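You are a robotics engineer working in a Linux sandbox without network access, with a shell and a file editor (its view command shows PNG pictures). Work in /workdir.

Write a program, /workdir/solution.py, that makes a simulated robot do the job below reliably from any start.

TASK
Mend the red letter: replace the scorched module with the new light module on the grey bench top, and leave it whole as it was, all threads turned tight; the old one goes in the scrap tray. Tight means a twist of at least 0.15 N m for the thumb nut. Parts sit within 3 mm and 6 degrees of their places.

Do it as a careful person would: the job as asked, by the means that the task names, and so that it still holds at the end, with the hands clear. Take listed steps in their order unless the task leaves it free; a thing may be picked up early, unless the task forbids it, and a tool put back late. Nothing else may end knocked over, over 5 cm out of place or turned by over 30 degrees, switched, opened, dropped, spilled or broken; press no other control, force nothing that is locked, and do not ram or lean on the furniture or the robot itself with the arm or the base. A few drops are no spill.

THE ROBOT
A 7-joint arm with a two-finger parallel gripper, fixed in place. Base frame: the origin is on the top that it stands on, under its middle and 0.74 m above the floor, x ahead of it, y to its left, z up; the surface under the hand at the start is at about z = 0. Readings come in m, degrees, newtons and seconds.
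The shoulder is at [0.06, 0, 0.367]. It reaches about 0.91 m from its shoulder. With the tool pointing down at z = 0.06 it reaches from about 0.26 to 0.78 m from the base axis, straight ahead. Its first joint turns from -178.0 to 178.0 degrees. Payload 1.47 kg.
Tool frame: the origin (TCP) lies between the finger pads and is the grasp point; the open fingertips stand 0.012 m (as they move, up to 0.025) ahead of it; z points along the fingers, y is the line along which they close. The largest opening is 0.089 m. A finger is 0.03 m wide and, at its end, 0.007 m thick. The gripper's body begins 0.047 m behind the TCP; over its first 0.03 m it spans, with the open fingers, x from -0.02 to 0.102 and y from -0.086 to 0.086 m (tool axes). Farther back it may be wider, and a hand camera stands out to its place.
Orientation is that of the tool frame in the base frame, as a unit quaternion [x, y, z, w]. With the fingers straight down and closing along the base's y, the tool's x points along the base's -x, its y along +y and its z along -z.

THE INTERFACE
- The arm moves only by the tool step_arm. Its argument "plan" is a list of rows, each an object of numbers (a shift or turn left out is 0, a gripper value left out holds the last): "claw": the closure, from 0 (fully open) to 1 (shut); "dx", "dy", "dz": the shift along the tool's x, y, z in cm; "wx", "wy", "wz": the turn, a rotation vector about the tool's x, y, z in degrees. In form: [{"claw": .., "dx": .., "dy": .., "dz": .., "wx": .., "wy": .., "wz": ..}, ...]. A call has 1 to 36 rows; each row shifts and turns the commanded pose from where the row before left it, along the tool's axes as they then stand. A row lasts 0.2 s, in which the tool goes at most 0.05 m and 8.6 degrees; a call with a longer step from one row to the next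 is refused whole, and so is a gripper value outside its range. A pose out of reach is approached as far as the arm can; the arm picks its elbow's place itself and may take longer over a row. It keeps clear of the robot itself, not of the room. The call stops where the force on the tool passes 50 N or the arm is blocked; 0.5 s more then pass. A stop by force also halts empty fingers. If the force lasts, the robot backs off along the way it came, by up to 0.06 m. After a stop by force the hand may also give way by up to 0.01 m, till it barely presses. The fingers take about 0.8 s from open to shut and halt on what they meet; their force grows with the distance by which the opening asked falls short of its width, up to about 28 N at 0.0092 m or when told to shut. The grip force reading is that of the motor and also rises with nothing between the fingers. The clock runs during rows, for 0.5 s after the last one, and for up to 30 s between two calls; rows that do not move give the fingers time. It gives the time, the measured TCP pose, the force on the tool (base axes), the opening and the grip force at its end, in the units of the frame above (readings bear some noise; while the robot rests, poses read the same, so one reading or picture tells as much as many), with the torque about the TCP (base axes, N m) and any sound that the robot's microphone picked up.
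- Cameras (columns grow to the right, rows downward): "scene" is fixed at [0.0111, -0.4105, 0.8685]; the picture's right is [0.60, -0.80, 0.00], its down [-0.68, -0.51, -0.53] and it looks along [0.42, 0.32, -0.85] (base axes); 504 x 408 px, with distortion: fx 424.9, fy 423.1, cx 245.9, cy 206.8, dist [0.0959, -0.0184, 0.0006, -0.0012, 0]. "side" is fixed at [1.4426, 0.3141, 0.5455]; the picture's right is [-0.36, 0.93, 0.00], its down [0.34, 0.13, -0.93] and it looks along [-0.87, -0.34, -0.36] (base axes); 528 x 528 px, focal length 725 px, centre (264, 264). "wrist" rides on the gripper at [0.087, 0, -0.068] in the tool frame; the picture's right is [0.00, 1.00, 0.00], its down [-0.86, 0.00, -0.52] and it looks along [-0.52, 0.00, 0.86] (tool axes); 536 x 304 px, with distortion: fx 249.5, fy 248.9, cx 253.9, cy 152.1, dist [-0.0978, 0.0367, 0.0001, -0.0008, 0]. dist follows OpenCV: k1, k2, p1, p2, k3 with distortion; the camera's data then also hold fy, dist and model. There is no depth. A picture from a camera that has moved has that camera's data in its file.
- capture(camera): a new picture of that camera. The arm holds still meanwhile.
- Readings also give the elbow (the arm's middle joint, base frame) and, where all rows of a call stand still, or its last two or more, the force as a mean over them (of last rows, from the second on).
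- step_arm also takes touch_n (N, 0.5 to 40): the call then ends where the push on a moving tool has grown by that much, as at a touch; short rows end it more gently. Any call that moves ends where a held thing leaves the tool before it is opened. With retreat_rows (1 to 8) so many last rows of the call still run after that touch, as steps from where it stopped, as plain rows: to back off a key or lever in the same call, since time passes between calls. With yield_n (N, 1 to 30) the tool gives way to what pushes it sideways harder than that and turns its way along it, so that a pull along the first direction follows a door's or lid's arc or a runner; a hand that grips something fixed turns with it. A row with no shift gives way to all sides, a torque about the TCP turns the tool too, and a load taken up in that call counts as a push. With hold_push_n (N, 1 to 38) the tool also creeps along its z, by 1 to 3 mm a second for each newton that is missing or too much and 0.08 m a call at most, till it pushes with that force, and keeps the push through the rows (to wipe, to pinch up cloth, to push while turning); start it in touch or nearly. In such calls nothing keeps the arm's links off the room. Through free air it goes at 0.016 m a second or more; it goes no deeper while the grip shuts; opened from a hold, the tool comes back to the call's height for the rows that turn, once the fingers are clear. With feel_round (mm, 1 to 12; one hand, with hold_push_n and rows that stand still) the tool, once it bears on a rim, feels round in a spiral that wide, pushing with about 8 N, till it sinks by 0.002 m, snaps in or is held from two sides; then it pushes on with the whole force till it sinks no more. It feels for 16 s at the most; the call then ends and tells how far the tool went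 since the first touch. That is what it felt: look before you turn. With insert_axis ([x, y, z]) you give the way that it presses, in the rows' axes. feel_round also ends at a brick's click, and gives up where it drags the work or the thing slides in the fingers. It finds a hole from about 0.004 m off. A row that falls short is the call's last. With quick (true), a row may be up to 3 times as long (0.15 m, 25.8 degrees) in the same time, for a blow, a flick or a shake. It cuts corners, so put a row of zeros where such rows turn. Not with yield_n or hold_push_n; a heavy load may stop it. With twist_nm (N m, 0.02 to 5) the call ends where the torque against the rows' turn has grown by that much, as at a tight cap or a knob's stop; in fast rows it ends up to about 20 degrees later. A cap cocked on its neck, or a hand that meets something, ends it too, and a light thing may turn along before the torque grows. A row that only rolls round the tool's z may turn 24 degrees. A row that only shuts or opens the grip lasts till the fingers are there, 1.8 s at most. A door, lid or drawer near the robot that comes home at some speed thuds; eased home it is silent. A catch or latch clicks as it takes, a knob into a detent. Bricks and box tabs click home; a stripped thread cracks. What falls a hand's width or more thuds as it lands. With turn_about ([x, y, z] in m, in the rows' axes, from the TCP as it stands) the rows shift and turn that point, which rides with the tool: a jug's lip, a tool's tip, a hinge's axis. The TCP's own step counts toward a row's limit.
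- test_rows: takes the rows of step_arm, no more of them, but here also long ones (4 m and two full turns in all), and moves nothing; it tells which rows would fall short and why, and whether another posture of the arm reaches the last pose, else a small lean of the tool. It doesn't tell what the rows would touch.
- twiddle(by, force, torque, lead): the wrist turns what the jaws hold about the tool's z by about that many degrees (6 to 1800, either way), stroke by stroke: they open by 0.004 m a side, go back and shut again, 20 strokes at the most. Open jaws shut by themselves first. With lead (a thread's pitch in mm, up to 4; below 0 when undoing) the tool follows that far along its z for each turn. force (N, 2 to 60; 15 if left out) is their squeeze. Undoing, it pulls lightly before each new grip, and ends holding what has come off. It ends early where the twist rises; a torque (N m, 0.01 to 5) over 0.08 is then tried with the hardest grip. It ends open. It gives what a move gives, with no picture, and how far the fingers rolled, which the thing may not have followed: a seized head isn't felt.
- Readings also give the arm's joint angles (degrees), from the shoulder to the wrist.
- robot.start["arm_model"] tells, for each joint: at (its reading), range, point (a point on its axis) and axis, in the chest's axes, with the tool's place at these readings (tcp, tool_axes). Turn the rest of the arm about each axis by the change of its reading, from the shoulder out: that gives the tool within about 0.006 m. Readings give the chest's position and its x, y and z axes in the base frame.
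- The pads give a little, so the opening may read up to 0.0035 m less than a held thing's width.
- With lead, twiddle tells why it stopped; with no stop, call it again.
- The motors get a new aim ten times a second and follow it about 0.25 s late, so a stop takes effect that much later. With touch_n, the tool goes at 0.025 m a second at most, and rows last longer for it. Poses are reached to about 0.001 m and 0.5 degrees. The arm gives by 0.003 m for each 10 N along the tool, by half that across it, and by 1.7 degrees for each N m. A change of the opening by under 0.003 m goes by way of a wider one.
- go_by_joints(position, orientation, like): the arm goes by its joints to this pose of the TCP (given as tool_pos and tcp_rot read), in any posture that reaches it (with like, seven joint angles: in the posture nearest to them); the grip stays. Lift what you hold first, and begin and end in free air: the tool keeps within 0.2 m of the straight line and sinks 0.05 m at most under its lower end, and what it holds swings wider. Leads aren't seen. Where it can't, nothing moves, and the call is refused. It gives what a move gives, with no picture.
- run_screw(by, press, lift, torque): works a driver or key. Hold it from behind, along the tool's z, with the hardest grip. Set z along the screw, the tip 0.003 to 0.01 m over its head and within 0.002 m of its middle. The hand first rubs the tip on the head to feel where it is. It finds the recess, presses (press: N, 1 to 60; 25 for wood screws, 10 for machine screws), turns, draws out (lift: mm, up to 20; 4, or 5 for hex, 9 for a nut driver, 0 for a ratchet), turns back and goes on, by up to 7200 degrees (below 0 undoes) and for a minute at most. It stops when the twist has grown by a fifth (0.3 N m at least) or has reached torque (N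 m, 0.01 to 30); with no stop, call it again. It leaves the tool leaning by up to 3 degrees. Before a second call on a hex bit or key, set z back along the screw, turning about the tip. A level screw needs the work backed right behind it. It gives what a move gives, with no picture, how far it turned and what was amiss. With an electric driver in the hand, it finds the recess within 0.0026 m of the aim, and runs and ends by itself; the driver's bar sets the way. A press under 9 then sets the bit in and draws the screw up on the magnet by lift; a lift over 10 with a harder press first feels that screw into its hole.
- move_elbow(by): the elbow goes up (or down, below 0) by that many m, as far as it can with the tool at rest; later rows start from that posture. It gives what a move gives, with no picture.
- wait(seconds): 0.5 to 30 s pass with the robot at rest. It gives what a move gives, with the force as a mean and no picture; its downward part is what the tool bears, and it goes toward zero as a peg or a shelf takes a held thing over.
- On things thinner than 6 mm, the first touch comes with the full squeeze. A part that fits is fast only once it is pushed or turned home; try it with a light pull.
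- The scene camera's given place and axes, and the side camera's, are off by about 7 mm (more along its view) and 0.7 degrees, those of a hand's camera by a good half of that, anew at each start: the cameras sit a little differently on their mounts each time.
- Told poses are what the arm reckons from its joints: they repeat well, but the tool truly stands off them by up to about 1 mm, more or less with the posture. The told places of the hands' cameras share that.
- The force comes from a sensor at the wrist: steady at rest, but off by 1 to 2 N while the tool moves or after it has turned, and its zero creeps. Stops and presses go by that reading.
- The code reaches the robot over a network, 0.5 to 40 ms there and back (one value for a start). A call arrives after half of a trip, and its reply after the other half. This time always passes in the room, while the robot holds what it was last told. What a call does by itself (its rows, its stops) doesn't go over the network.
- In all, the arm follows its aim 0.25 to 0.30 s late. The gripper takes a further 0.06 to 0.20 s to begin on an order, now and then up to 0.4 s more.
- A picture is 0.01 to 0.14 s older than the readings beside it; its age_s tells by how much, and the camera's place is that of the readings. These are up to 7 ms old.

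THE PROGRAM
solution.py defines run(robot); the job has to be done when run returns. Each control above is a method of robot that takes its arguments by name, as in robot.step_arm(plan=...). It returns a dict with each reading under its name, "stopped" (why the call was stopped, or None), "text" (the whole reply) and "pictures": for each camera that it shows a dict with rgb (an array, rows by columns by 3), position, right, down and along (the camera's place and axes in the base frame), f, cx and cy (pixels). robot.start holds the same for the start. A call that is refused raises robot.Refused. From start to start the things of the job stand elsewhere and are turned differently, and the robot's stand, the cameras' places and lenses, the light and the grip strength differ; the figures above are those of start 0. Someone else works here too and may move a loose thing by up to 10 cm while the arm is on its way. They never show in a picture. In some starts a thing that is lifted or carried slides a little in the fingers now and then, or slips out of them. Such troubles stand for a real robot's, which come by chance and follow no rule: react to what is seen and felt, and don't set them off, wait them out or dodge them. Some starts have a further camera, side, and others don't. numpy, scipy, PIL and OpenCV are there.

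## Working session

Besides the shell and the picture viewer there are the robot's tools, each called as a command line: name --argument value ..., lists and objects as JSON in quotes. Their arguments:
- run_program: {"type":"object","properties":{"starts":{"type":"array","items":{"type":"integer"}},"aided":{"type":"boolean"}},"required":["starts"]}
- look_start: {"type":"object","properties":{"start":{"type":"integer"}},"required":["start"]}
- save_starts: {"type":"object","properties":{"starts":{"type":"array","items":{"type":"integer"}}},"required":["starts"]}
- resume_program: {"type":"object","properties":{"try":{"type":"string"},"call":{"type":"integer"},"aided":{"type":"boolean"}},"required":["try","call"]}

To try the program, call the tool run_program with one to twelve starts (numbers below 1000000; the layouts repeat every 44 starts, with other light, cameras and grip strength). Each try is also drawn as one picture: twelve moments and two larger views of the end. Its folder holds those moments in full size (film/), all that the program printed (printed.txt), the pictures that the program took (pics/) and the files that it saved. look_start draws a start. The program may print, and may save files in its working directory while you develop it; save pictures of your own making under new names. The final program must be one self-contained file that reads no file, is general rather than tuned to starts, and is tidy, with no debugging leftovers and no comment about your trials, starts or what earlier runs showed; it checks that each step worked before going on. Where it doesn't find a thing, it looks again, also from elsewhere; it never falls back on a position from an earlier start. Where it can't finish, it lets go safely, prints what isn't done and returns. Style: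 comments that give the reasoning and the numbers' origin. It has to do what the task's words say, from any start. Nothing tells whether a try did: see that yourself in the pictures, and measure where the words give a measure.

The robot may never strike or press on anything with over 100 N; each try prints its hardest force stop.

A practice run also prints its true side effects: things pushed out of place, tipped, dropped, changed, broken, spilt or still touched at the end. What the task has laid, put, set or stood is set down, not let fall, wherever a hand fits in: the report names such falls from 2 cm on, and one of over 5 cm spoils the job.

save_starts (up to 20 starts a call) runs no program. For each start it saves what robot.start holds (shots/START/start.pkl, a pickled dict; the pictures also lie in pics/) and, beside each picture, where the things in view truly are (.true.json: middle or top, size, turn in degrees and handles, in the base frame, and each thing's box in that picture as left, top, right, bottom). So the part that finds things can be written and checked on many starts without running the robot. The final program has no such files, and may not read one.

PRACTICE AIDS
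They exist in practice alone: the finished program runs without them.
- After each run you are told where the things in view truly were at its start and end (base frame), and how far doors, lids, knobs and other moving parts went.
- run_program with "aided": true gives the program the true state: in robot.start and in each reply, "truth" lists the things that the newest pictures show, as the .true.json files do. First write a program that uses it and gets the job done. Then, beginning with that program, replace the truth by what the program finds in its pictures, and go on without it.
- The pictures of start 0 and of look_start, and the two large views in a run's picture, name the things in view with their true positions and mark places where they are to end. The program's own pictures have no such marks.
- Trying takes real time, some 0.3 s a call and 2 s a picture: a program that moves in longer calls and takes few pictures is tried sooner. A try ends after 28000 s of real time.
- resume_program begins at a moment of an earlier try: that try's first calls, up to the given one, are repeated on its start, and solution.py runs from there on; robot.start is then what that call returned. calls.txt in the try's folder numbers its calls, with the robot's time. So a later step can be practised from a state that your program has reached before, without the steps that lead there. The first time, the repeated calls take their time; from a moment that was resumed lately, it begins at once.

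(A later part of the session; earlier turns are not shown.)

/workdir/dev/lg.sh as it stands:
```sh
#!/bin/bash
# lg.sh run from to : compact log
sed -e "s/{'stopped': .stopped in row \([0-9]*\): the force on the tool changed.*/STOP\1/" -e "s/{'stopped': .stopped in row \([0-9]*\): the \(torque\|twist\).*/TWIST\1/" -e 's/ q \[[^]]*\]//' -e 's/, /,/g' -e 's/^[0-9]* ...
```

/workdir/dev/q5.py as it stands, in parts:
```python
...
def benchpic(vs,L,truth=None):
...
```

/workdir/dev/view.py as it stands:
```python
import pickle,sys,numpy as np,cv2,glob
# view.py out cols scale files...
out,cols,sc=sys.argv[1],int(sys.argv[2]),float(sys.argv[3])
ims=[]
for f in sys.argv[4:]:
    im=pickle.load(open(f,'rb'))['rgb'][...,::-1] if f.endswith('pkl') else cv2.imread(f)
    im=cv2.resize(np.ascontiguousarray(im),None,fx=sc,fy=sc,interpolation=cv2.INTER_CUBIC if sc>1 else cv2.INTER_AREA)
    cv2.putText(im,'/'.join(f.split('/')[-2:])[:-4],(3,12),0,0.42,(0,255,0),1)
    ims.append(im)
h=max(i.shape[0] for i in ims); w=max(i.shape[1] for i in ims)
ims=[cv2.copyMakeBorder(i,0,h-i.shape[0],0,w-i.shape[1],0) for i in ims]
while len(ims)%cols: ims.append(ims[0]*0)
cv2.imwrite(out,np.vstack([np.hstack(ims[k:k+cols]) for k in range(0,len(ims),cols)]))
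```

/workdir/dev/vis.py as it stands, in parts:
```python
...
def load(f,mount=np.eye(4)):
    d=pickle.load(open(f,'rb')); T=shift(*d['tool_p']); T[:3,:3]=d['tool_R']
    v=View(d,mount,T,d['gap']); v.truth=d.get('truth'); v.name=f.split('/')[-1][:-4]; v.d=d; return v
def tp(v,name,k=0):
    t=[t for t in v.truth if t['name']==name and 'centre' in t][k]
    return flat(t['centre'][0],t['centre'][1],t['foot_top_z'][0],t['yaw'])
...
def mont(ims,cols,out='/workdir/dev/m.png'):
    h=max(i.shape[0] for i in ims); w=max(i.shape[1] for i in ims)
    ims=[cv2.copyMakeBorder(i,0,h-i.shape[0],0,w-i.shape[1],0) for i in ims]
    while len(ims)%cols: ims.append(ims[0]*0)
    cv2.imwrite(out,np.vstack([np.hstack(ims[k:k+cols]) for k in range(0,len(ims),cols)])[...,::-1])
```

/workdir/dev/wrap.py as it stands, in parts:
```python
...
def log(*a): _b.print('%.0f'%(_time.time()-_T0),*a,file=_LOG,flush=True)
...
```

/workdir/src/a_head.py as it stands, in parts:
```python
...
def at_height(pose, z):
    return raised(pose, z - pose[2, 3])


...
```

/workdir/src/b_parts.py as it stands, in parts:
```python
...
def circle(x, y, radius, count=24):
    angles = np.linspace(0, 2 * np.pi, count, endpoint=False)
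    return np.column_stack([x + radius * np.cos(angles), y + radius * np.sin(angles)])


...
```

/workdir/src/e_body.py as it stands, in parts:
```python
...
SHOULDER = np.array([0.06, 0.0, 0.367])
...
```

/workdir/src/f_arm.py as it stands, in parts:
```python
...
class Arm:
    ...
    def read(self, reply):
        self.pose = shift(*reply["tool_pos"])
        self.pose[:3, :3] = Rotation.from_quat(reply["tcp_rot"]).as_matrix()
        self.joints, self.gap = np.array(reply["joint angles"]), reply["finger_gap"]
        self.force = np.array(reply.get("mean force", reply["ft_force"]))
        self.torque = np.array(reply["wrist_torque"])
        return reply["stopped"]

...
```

```bash
cd /workdir; dev/lg.sh 013_start18 234 320 150 | grep -v "search\|plan_\|PLAQUE\|SHELL"; for s in 14 34; do echo == $s; dev/lg.sh 013_start$s 200 400 150| grep "twist_nm=0.[12][0-9]\|twist_nm=0.2\|TWIST\|stopped"; done
```

```text
#235 step n=10 t498 (241.3 -401.2 77.0 y90.1 t0.4) F [-0.03,0.27,-0.97] T [-0.02,-0.03,0.01] g22.8/28 
>> go_for_strokes
#236 step n=7 t500 (353.9 -395.8 123.4 y90.2 t0.2) F [0.41,0.03,-0.83] T [0.02,0.01,0.0] g22.8/28 
>> check_hold
   fit ['NUT'] (353.7 -396.6 96.1 y90.1 t0.5) -> (353.9 -395.5 96.7 y90.1 t0.2) 1.00
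>> insert
#238 step n=3 t502 (355.3 -395.9 89.3 y90.6 t0.3) F [0.29,0.01,-1.12] T [-0.03,0.01,0.01] g22.8/28 
#239 step n=3 t503 (355.1 -395.9 89.0 y90.2 t0.4) F [0.05,0.33,-0.81] T [-0.06,0.01,0.01] g22.8/28 
#240 step touch_n=2 n=8 t505 (355.2 -395.9 83.1 y90.2 t0.4) F [0.4,-0.9,-2.5] T [0.01,-0.05,-0.01] g22.8/28 STOP8
#241 step twist_nm=0.1 n=9 t507 (355.3 -396.3 82.7 y-89.7 t0.4) F [-0.1,-0.7,-2.1] T [0.04,-0.21,0.02] g22.8/28 
#242 step n=10 t511 (355.5 -395.5 83.4 y90.3 t0.6) F [-0.3,-0.1,0.1] T [0.01,0.08,0.02] g22.8/28 
#243 step twist_nm=0.1 n=9 t513 (355.0 -396.4 83.0 y-90.1 t0.1) F [1.8,-1.5,0.1] T [-0.07,-0.19,-0.02] g22.8/28 
#244 step n=10 t517 (355.1 -395.6 82.2 y90.2 t0.5) F [0.3,0.8,0.1] T [0.02,-0.02,0.01] g22.8/28 
#245 step twist_nm=0.1 n=9 t519 (355.1 -396.2 81.9 y-90.0 t0.1) F [-0.5,0.1,0.1] T [0.03,-0.18,0.0] g22.8/28 
#246 step n=10 t523 (355.2 -395.8 82.3 y90.3 t0.5) F [-0.7,0.2,0.3] T [-0.03,-0.01,0.03] g22.8/28 
#247 step twist_nm=0.1 n=9 t525 (355.2 -395.9 81.9 y-89.8 t0.3) F [-0.3,0.2,-0.4] T [0.07,-0.11,0.0] g22.8/28 
#248 step n=10 t529 (355.0 -395.7 81.3 y90.2 t0.3) F [0.1,0.6,0.0] T [-0.01,-0.05,0.0] g22.8/28 
#249 step twist_nm=0.1 n=9 t532 (355.0 -396.3 81.1 y-90.0 t0.3) F [-0.2,0.6,0.2] T [0.02,-0.2,-0.01] g22.8/28 
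#250 step n=10 t536 (354.8 -396.1 81.3 y90.4 t0.4) F [-0.1,-0.7,-0.6] T [0.06,-0.01,0.02] g22.8/28 
#251 step twist_nm=0.1 n=9 t538 (354.9 -395.8 80.9 y-89.8 t0.2) F [-0.2,0.1,0.3] T [0.06,-0.14,-0.02] g22.8/28 
#252 step n=10 t542 (355.0 -396.0 80.8 y90.3 t0.3) F [-0.6,-0.5,0.7] T [0.06,0.03,0.01] g22.8/27 
#253 step twist_nm=0.1 n=9 t544 (355.2 -396.1 80.2 y-89.8 t0.2) F [-0.1,0.5,0.1] T [0.0,-0.04,0.02] g22.8/28 
#254 step n=10 t548 (355.2 -395.9 79.8 y90.2 t0.5) F [0.0,0.6,0.0] T [-0.06,0.1,0.02] g22.8/28 
#255 step twist_nm=0.1 n=9 t550 (355.1 -396.5 79.5 y-89.9 t0.2) F [-0.9,0.4,0.0] T [0.03,-0.18,0.02] g22.8/28 
#256 step n=10 t554 (355.2 -396.6 79.7 y90.3 t0.3) F [-0.8,-0.3,-0.4] T [-0.02,0.0,0.03] g22.8/28 
#257 step twist_nm=0.1 n=9 t556 (355.2 -395.4 79.1 y-90.2 t0.2) F [-0.3,0.3,0.2] T [0.03,-0.18,0.02] g22.8/28 
#258 step n=10 t560 (355.5 -396.8 79.5 y90.3 t0.5) F [-0.7,-0.6,0.2] T [0.01,-0.04,0.02] g22.8/28 
#259 step twist_nm=0.1 n=9 t562 (355.4 -395.5 78.9 y-90.0 t0.3) F [0.2,-0.3,0.1] T [0.08,-0.14,0.01] g22.8/28 
#260 step n=10 t565 (355.5 -396.1 78.7 y90.4 t0.4) F [0.3,0.1,0.2] T [-0.05,0.03,0.01] g22.8/28 
#261 step twist_nm=0.1 n=9 t568 (355.5 -395.7 78.3 y-90.0 t0.3) F [0.7,0.3,0.1] T [0.09,-0.12,-0.02] g22.8/28 
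#262 step n=10 t571 (355.6 -396.2 78.8 y90.2 t0.3) F [-0.3,-0.9,0.3] T [0.01,0.0,0.0] g22.8/27 
#263 step twist_nm=0.1 n=9 t574 (355.9 -395.7 78.4 y-89.8 t0.3) F [-1.4,-0.5,2.8] T [0.03,-0.14,0.06] g22.8/28 
#264 step n=10 t577 (355.6 -396.6 77.6 y90.1 t0.2) F [0.7,-0.2,0.3] T [-0.07,-0.03,0.02] g22.8/28 
#265 step twist_nm=0.1 n=9 t578 (354.6 -395.4 77.6 y80.0 t0.7) F [-1.1,0.5,1.3] T [0.1,0.0,-0.04] g22.1/28 TWIST3
#266 step n=3 t580 (355.2 -396.2 77.5 y90.5 t0.7) F [-0.4,-0.2,0.0] T [0.04,0.03,0.05] g22.8/28 
#267 step twist_nm=0.24 n=35 t585 (355.2 -396.0 77.4 y59.5 t0.5) F [0.5,-0.4,-0.2] T [0.02,-0.02,-0.16] g22.3/28 TWIST11
>> release
#268 step n=1 t586 (355.2 -395.9 77.3 y60.1 t0.6) F [0.04,-0.39,-0.27] T [0.07,0.03,0.0] g35.5/0 
#269 step n=5 t587 (355.9 -396.4 117.5 y60.1 t0.6) F [0.0,-0.22,-0.17] T [0.05,0.05,0.0] g35.5/0 
>> put_on_nut thumb nut(241.9 -340.2 10.0 y45.3 t0.0)
>> sight_letter
#270 step n=7 t589 (306.2 -314.3 169.1 y60.0 t0.0) F [-0.11,0.1,-0.36] T [0.06,0.01,0.0] g35.5/0 
>> pick thumb nut(241.9 -340.2 10.0 y45.3 t0.0)
>> approach thumb nut(241.9 -340.2 10.0 y45.3 t0.0)
#272 step n=1 t590 (306.3 -314.3 169.1 y60.0 t0.0) F [0.02,-0.43,-0.45] T [0.08,0.07,0.0] g35.5/0 
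#273 step n=7 t592 (241.6 -340.0 78.3 y45.2 t0.2) F [0.06,-0.59,-0.63] T [0.03,0.05,0.01] g35.5/0 
   fit ['NUT'] (241.9 -340.2 10.0 y45.3 t0.0) -> (242.4 -340.3 10.0 y45.3 t0.0) 0.91
   fit ['NUT'] (242.9 -340.2 10.0 y45.0 t0.0) -> (242.4 -340.3 10.0 y45.0 t0.0) 0.94
>> close_on thumb nut(242.4 -340.3 10.0 y45.0 t0.0)
#275 step n=3 t594 (242.3 -340.0 73.3 y45.2 t0.2) F [-0.13,-0.42,-0.33] T [0.05,0.04,0.01] g35.5/0 
#276 step touch_n=4 n=9 t596 (242.4 -340.5 38.1 y44.7 t0.4) F [0.2,-0.3,-0.1] T [0.06,0.04,-0.01] g35.5/0 
#277 step n=1 t597 (242.4 -340.5 38.2 y44.7 t0.4) F [0.07,0.03,0.28] T [0.02,0.05,-0.01] g22.8/28 
>> take_hold thumb nut(242.4 -340.3 10.0 y45.0 t0.0)
   fit ['NUT'] (242.4 -340.3 10.0 y45.0 t0.0) -> (242.7 -340.0 10.0 y45.0 t0.0) 1.00
#279 step n=10 t600 (242.7 -339.9 78.6 y44.7 t0.4) F [0.18,-0.17,-0.6] T [0.06,0.06,-0.01] g22.8/28 
>> go_for_strokes
#280 step n=7 t602 (252.4 -241.2 123.8 y60.1 t0.4) F [0.14,0.17,-0.34] T [0.0,0.02,-0.02] g22.8/28 
>> check_hold
   fit ['NUT'] (252.7 -240.4 95.6 y60.4 t0.6) -> (253.2 -240.0 96.3 y60.4 t1.4) 0.97
>> insert
#282 step n=3 t603 (251.9 -241.9 90.1 y60.1 t0.2) F [0.31,-0.64,-0.85] T [0.06,-0.03,-0.02] g22.8/28 
#283 step touch_n=2 n=8 t605 (251.7 -241.2 84.1 y60.1 t0.2) F [0.7,-0.1,-3.9] T [-0.06,-0.01,0.01] g22.8/28 STOP7
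#284 step twist_nm=0.1 n=9 t608 (251.4 -241.7 83.6 y-119.9 t0.1) F [-1.0,2.0,-3.2] T [-0.02,-0.1,0.0] g22.8/28 
#285 step n=10 t611 (251.7 -241.6 84.0 y60.5 t0.3) F [-0.9,0.0,-0.1] T [0.05,-0.04,0.04] g22.8/28 
#286 step twist_nm=0.1 n=9 t614 (251.9 -241.8 83.4 y-119.6 t0.3) F [-0.4,0.0,0.5] T [-0.02,-0.07,0.0] g22.8/28 
#287 step n=10 t617 (252.0 -241.4 83.5 y60.4 t0.2) F [-0.6,0.8,0.6] T [-0.03,-0.04,0.02] g22.8/28 
#288 step twist_nm=0.1 n=9 t620 (252.1 -241.4 83.0 y-119.7 t0.1) F [0.4,0.6,0.1] T [0.03,-0.06,0.0] g22.8/28 
#289 step n=10 t623 (252.4 -241.4 83.0 y60.4 t0.3) F [0.0,1.3,0.8] T [0.04,0.09,0.02] g22.8/28 
#290 step twist_nm=0.1 n=9 t625 (252.2 -241.6 82.7 y-119.8 t0.2) F [0.1,0.7,0.4] T [-0.05,-0.05,-0.03] g22.8/28 
#291 step n=10 t629 (252.3 -241.6 82.6 y60.5 t0.3) F [-0.3,-0.7,0.1] T [0.07,-0.02,-0.01] g22.8/28 
#292 step twist_nm=0.1 n=9 t631 (252.0 -241.5 82.1 y-119.7 t0.1) F [0.9,0.8,0.2] T [-0.07,-0.08,-0.02] g22.8/28 
#293 step n=10 t635 (252.1 -241.1 82.0 y60.3 t0.4) F [0.2,0.1,0.1] T [-0.01,0.02,0.03] g22.8/28 
#294 step twist_nm=0.1 n=9 t637 (251.9 -242.1 81.5 y-119.7 t0.2) F [0.4,1.0,0.3] T [-0.1,-0.05,0.0] g22.8/28 
#295 step n=10 t641 (252.4 -241.5 81.3 y60.4 t0.4) F [0.6,2.0,0.3] T [-0.02,0.0,0.01] g22.8/28 
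#296 step twist_nm=0.1 n=9 t643 (251.8 -242.4 80.9 y-119.9 t0.1) F [-2.2,-1.4,0.1] T [0.03,-0.1,0.02] g22.8/28 
#297 step n=10 t647 (252.1 -241.4 80.7 y60.3 t0.4) F [-0.3,-0.1,0.3] T [0.03,-0.02,0.0] g22.8/28 
#298 step twist_nm=0.1 n=9 t649 (251.7 -242.2 80.2 y-119.7 t0.3) F [-2.6,-0.6,0.9] T [-0.11,-0.12,0.02] g22.3/28 
#299 step n=10 t653 (251.9 -241.8 80.5 y60.3 t0.5) F [-0.4,0.3,0.9] T [0.05,0.04,-0.01] g22.3/28 
#300 step twist_nm=0.1 n=9 t656 (251.8 -242.1 80.0 y-119.6 t0.3) F [0.8,0.5,0.0] T [0.02,-0.04,0.0] g22.3/28 
#301 step n=10 t659 (252.0 -241.7 80.0 y60.3 t0.3) F [0.1,0.6,-0.1] T [0.0,0.02,-0.02] g22.3/28 
#302 step twist_nm=0.1 n=9 t662 (251.8 -242.2 79.5 y-119.7 t0.3) F [-0.6,0.0,1.1] T [0.05,-0.07,0.01] g22.3/28 
#303 step n=10 t665 (252.3 -241.6 79.6 y60.7 t0.4) F [0.6,0.1,0.3] T [0.05,-0.04,0.0] g22.3/28 
#304 step twist_nm=0.1 n=9 t668 (251.8 -241.9 79.2 y-120.0 t0.1) F [0.2,0.1,-0.2] T [-0.04,0.03,-0.01] g22.3/27 
#305 step n=10 t672 (251.2 -241.1 79.3 y60.4 t0.1) F [-2.0,2.5,1.4] T [-0.08,-0.12,-0.01] g22.3/28 
#306 step twist_nm=0.1 n=9 t674 (251.5 -241.9 78.8 y-120.0 t0.0) F [-2.0,3.3,1.9] T [-0.01,-0.06,0.01] g22.3/28 
#307 step n=10 t678 (252.0 -241.8 78.8 y60.6 t0.5) F [-0.5,0.5,0.9] T [0.1,0.03,-0.03] g22.3/28 
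#308 step twist_nm=0.1 n=9 t679 (251.6 -242.4 78.2 y17.4 t0.1) F [-1.8,-1.4,-0.1] T [-0.04,0.03,-0.22] g22.3/27 TWIST5
#309 step n=4 t682 (251.7 -242.0 78.3 y60.7 t0.3) F [-1.2,1.3,1.9] T [0.13,0.04,-0.03] g22.8/28 
#310 step twist_nm=0.24 n=35 t685 (252.0 -241.9 78.2 y39.3 t0.2) F [-0.4,0.6,-0.2] T [-0.02,-0.07,-0.11] g22.3/28 TWIST8
>> release
#311 step n=1 t686 (252.0 -241.9 78.1 y39.6 t0.3) F [-0.36,-0.14,-0.3] T [-0.01,-0.02,0.01] g36.7/0 
#312 step n=5 t687 (251.9 -241.8 118.4 y39.6 t0.3) F [-0.5,0.06,-0.11] T [0.01,-0.03,0.0] g36.7/0 
>> sight_letter
#313 step n=7 t690 (307.1 -314.8 169.4 y39.6 t0.3) F [-0.16,-0.09,-0.18] T [0.05,-0.02,0.0] g36.7/0 
END
== 14
#253 step twist_nm=0.1 n=9 t527 (354.2 -399.3 78.5 y91.0 t0.5) F [-0.5,-0.5,-0.1] T [-0.02,-0.01,-0.28] g22.3/28 TWIST4
#255 step twist_nm=0.24 n=35 t530 (354.2 -398.8 78.0 y117.7 t0.3) F [-0.1,-0.2,0.0] T [-0.01,-0.02,-0.19] g22.3/28 TWIST3
#298 step twist_nm=0.1 n=9 t629 (251.1 -245.2 77.2 y38.0 t0.4) F [-1.5,-2.2,0.0] T [0.01,0.07,-0.16] g22.3/28 TWIST5
#300 step twist_nm=0.24 n=35 t633 (252.5 -244.9 77.3 y86.8 t0.3) F [-0.7,-0.4,0.0] T [-0.01,-0.02,-0.1] g22.9/28 TWIST3
== 34
#257 step twist_nm=0.1 n=9 t555 (394.6 395.2 80.6 y-30.9 t0.2) F [0.6,0.8,0.4] T [-0.1,-0.03,-0.06] g22.1/28 TWIST7
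#259 step twist_nm=0.24 n=35 t561 (394.6 395.5 80.8 y40.1 t0.3) F [0.4,0.9,-0.4] T [0.04,0.05,-0.16] g22.3/28 TWIST8
#307 step twist_nm=0.1 n=9 t662 (497.4 240.0 78.5 y27.5 t0.2) F [0.4,0.9,0.0] T [-0.09,0.0,-0.23] g22.3/27 TWIST4
#309 step twist_nm=0.24 n=35 t666 (497.3 240.4 79.0 y55.0 t0.0) F [0.1,-0.1,0.2] T [-0.03,0.0,-0.16] g22.3/28 TWIST4
```

```bash
cd /workdir; ls runs/013_start42/s_*.pkl | tail -4; ls runs/013_start18/s_02[3-9]*.pkl; python dev/view.py dev/m.png 2 1.3 runs/013_start42/s_0078.pkl runs/013_start18/s_0049.pkl runs/013_start18/s_0030.pkl runs/013_start18/s_0230.pkl
```

```text
runs/013_start42/s_0049.pkl
runs/013_start42/s_0056.pkl
runs/013_start42/s_0059.pkl
runs/013_start42/s_0078.pkl
runs/013_start18/s_0230.pkl
runs/013_start18/s_0234.pkl
runs/013_start18/s_0237.pkl
runs/013_start18/s_0271.pkl
runs/013_start18/s_0274.pkl
runs/013_start18/s_0278.pkl
runs/013_start18/s_0281.pkl
```

View /workdir/dev/m.png

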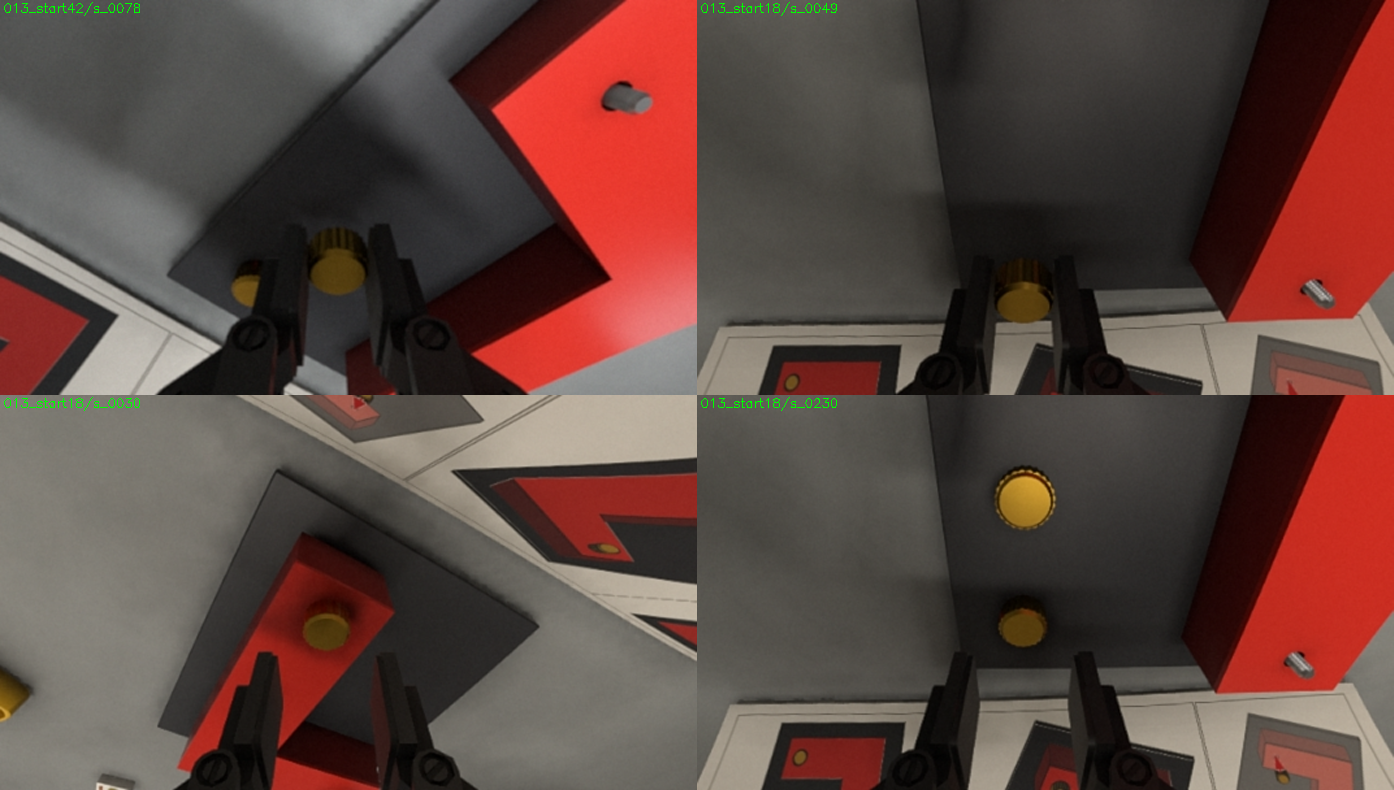

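```bash
cd /workdir; dev/lg.sh 013_start14 0 400 150 | grep "PLAQUE\|BOARD\|>> [tps][auc][ktr][e_a]\|fit_new\|mount" | awk '{if($1=="fit")print "   ",$9,$10,$12,$14; else print}' | uniq | tr '\n' ';' ; echo; dev/lg.sh 013_start15 95 104 200; cat dev/q5.py; for s in 14 34 42 8 15; do echo $s; dev/lg.sh 013_start$s 0 400 | grep -A1 "check_hold" | grep fit | cut -c8-; done
```

```text
   mount [-1.11 -0.76 -2.79] [ 0.1  -0.    0.05] (306.2 -316.5 10.0 y-179.6 t0.0) (306.2 -316.6 -0.0 y-179.6 t0.0);   mount [-1.05  0.59 -2.99] [ 0.29 -0.13  0.38] (306.4 -316.2 10.0 y-179.9 t0.0) (306.6 -316.1 -0.0 y-179.9 t0.0);   mount [-1.28  0.51 -3.02] [ 0.27 -0.1   0.39] (306.4 -316.0 10.0 y-179.9 t0.0) (306.5 -316.0 -0.0 y-179.9 t0.0);>> take_off_nut;    (306.3 -316.4 y-179.9 1.00;>> take_off_nut;    (305.5 -316.5 y-179.9 1.00;>> take_off_shell;    (305.7 -316.2 y-179.6 1.00;>> take_hold red shell(306.2 -316.5 10.0 y-179.6 t0.0);>> take_off_plate;    (305.8 -316.3 y-179.6 1.00;>> take_hold reflector plate(305.9 -316.4 24.0 y-179.8 t0.0);>> scrap_old_module;    (306.1 -316.5 y-179.6 0.96;    (303.6 -536.1 y-178.8 0.23;>> take_hold scorched module(354.0 -297.9 13.0 y-89.4 t0.0);>> fit_new_module;>> take_hold new module(55.5 -315.7 0.0 y-173.4 t0.0);    (305.9 -316.8 y-179.7 0.91;>> put_on reflector plate(445.7 -136.2 40.0 y-179.6 t0.0);    (305.8 -316.4 y-179.6 1.00;    (306.0 -581.6 y-176.9 0.61;>> take_hold reflector plate(445.8 -137.7 40.0 y-179.7 t0.0);    (305.8 -316.7 y-179.6 1.00;>> put_on red shell(445.7 -136.2 0.0 y-179.6 t0.0);    (305.7 -316.5 y-179.6 1.00;>> take_hold red shell(442.9 -135.6 0.0 y-179.8 t0.0);    (305.9 -316.5 y-179.6 0.75;>> put_on_nut thumb nut(241.5 -401.6 10.0 y90.1 t0.0);    (305.7 -316.3 y-179.7 1.00;>> take_hold thumb nut(241.5 -403.7 10.0 y90.0 t0.0);>>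 put_on_nut thumb nut(240.5 -341.6 10.0 y135.1 t0.0);    (305.7 -317.2 y-179.8 1.00;>> take_hold thumb nut(241.3 -344.3 10.0 y135.0 t0.0);    (306.4 -320.2 y-180.0 1.00;
#95 step n=1 t256 (475.7 27.2 170.3 y138.8 t0.3) F [-0.07,-0.18,0.01] T [0.02,-0.02,0.01] g72.1/0 
   plan_rows n2 cost 0.05 worst 0.00 opt 0 0.1s
#96 step n=7 t258 (493.2 78.3 83.2 y135.3 t0.3) F [0.2,-0.21,-0.29] T [0.04,-0.04,0.01] g72.1/0 
   search red shell 0.89(475.6 28.6 10.0 y-135.3 t0.0) 0.3s
   fit ['SHELL'] (475.6 28.6 10.0 y-134.7 t0.0) -> (476.1 28.0 10.0 y-134.7 t0.0) 0.97
   fit ['SHELL'] (475.6 28.6 10.0 y-135.3 t0.0) -> (476.1 28.0 10.0 y-134.7 t0.0) 0.97
>> close_on red shell(476.1 28.0 10.0 y-134.7 t0.0)
#98 step n=3 t259 (493.8 79.0 78.1 y135.3 t0.5) F [0.05,-0.12,-0.21] T [0.03,0.0,0.0] g72.1/0 
#99 step n=3 t260 (493.8 78.1 79.3 y135.3 t0.2) F [0.01,-0.24,-0.06] T [0.04,0.01,0.01] g72.1/0 
#100 step touch_n=4 n=9 t263 (493.7 77.5 43.2 y135.3 t0.4) F [-0.3,0.2,-0.1] T [-0.02,-0.05,-0.02] g72.1/0 
#101 step n=1 t264 (493.8 77.5 43.3 y135.4 t0.3) F [-0.1,0.12,0.58] T [0.02,-0.05,-0.01] g55.9/28 
>> take_hold red shell(476.1 28.0 10.0 y-134.7 t0.0)
   fit ['SHELL'] (476.1 28.0 10.0 y-134.7 t0.0) -> (475.9 28.5 10.0 y-134.6 t0.0) 0.97
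#103 step n=11 t267 (493.8 78.5 82.1 y135.3 t0.4) F [-0.26,-0.02,-1.64] T [0.05,-0.07,-0.01] g55.9/28 
>> set_down
>> carry
   plan_rows n2 cost 32.10 worst 26.62 opt 0 0.1s
   plan_joints cost 8.37 worst 5.75 opt 0 h 0.17 [ 65. -31. -95. 141. 134. -46.  50.] 0.1s
   plan_joints cost 4.22 worst 1.66 opt 0 h 0.32 [   3.  -51.  -40.  149.  -31.   77. -152.] 0.1s
#104 step n=8 t270 (492.8 78.1 319.8 y135.3 t0.4) F [-0.67,-0.01,-1.07] T [0.01,-0.04,-0.02] g55.9/28 
exec(open('/workdir/dev/vis.py').read())
def benchpic(vs,L,truth=None):
    b=Bench(vs,L); im=np.zeros((*b.points.shape[:2],3),np.float32)
    for v in vs[::-1]:
        s=v.shows(b.points); im[s]=v.colours(v.project(b.points))[s]
    im[b.elbow_room>0]*=(0.8,1.15,0.8); im[(b.inside_tall>0)&(b.inside_tall<0.006)]=(255,0,255)
    for t in truth or []:
        if t['name']=='leaflet':
            P=apply(flat(*t['centre'][:2],0,t['yaw']),lifted(oblong(*t['size'][:2]),0))
            cv2.polylines(im,[np.int32((P[:,:2]-b.points[0,0,:2])/b.CELL+.5)],True,(0,255,255),1)
    return im.clip(0,255).astype(np.uint8)[::-1].copy(),b
if __name__=='__main__':
  ims=[]
  for D in ('runs/011_start18','runs/011_start14','runs/011_start42'):
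    M=pickle.load(open(D+'/mount.pkl','rb'))
    vs=[load(f,M) for f in sorted(glob.glob(D+'/s_*.pkl'))]
    t=time.time(); im,b=benchpic(vs[:3],at_height(tp(vs[0],'letter shell'),0),vs[0].truth); print(time.time()-t)
    ims.append(cv2.resize(im,None,fx=2,fy=2,interpolation=0))
  mont(ims,3)
14
['NUT'] (242.0 -402.2 39.8 y90.3 t0.2) -> (242.0 -403.2 40.1 y90.3 t0.2) 1.00
['NUT'] (241.1 -341.6 40.0 y135.2 t0.2) -> (241.6 -342.8 40.1 y135.2 t0.1) 0.94
['SHELL'] (445.4 -136.9 29.9 y-179.5 t0.0) -> (445.1 -136.8 30.3 y-179.6 t0.1) 0.98
['PLATE'] (445.2 -136.0 71.5 y-179.5 t0.3) -> (445.2 -135.2 73.0 y-179.5 t0.5) 0.86
['MODULE'] (581.5 -350.6 34.1 y-117.1 t0.2) -> (581.2 -351.1 34.9 y-117.1 t3.5) 1.00
['MODULE'] (353.9 -298.2 36.9 y-89.7 t0.3) -> (353.9 -298.7 37.1 y-89.7 t0.2) 1.00
['MODULE'] (354.0 -298.6 19.8 y-89.7 t0.3) -> (354.0 -299.2 20.1 y-89.7 t0.9) 1.00
['PLATE'] (306.7 -316.1 65.1 y-179.5 t0.2) -> (306.3 -315.5 66.1 y-179.5 t0.4) 0.91
['SHELL'] (306.0 -315.9 65.1 y-179.8 t0.4) -> (305.5 -315.5 65.7 y-179.8 t0.2) 0.98
['NUT'] (354.1 -397.9 95.8 y120.4 t0.5) -> (353.6 -397.5 96.5 y120.4 t0.8) 0.91
['NUT'] (250.7 -244.1 95.8 y150.0 t0.1) -> (250.4 -243.5 96.3 y150.0 t0.2) 0.97
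34
['NUT'] (508.6 339.8 41.4 y-179.8 t0.4) -> (507.2 339.3 42.3 y-179.8 t0.5) 0.91
['NUT'] (467.1 372.6 39.9 y-179.7 t0.1) -> (467.1 372.3 40.9 y-179.7 t0.6) 0.97
['SHELL'] (661.9 52.9 29.0 y-0.3 t0.1) -> (662.1 52.6 29.2 y-0.2 t0.0) 0.94
['PLATE'] (662.6 54.3 69.7 y0.2 t0.0) -> (662.9 53.3 70.6 y0.2 t0.3) 0.84
['MODULE'] (221.5 359.5 34.5 y83.6 t0.4) -> (221.6 359.9 34.3 y83.6 t1.9) 1.00
['MODULE'] (394.1 295.0 37.9 y90.6 t0.3) -> (394.1 293.9 37.8 y90.5 t2.8) 1.00
['MODULE'] (395.6 295.9 20.6 y90.3 t0.2) -> (395.6 295.6 20.0 y90.3 t5.2) 0.94
['PLATE'] (442.4 313.3 64.9 y0.2 t0.0) -> (442.5 312.7 65.7 y0.1 t0.1) 0.98
['SHELL'] (442.1 312.1 65.0 y0.7 t0.3) -> (441.8 311.4 65.3 y0.5 t0.2) 0.97
['NUT'] (393.6 394.6 95.5 y-60.0 t0.3) -> (393.6 395.3 96.6 y-60.0 t0.6) 1.00
['NUT'] (497.6 238.9 96.9 y-149.8 t0.1) -> (498.1 240.1 97.5 y-149.8 t0.1) 0.97
42
['NUT'] (241.1 -350.7 39.6 y90.0 t0.3) -> (241.3 -350.3 39.3 y90.0 t1.2) 0.94
['NUT'] (241.0 -290.8 40.1 y134.7 t0.0) -> (241.5 -291.7 42.4 y134.7 t11.1) 0.81
8
['NUT'] (374.1 329.8 39.9 y-134.7 t0.3) -> (373.8 328.9 39.7 y-134.7 t0.4) 0.94
15
['NUT'] (499.8 -32.6 40.1 y-179.8 t0.2) -> (500.0 -32.5 40.2 y-179.8 t1.1) 0.94
['NUT'] (448.9 -36.9 40.1 y135.0 t0.1) -> (449.5 -37.0 40.4 y135.0 t0.1) 1.00
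['SHELL'] (235.7 -250.3 30.5 y-135.0 t0.1) -> (236.0 -250.9 30.7 y-134.9 t0.2) 0.97
```

```bash
cd /workdir; cat > dev/q8.py <<'E'
__name__='x'
exec(open('/workdir/dev/q5.py').read())
import re
ims=[]
for D in sys.argv[1:]:
    M=pickle.load(open(D+'/mount.pkl','rb')); L=open(D+'/log.txt').read()
    i=L.find('>> take_off_shell'); i=i if i>0 else L.find('>> look_all_round')
    ns=re.findall(r'#(\d+) cap',L[i:])[:4]
    vs=[load(D+'/s_%04d.pkl'%int(n),M) for n in ns]
    im,b=benchpic(vs,at_height(tp(vs[0],'letter shell'),0),sum((v.truth for v in vs),[]))
    c=np.int32((SHOULDER[:2]-b.points[0,0,:2])/b.CELL); c[1]=len(im)-c[1]
    for r in (0.3,0.62): cv2.circle(im,tuple(map(int,c)),int(r/b.CELL),(80,80,255),1)
    ims.append(cv2.resize(im,None,fx=1.7,fy=1.7,interpolation=1))
mont(ims,3)
E
python dev/q8.py runs/013_start{18,14,42,34,8,15}
```

```text
(no output)
```

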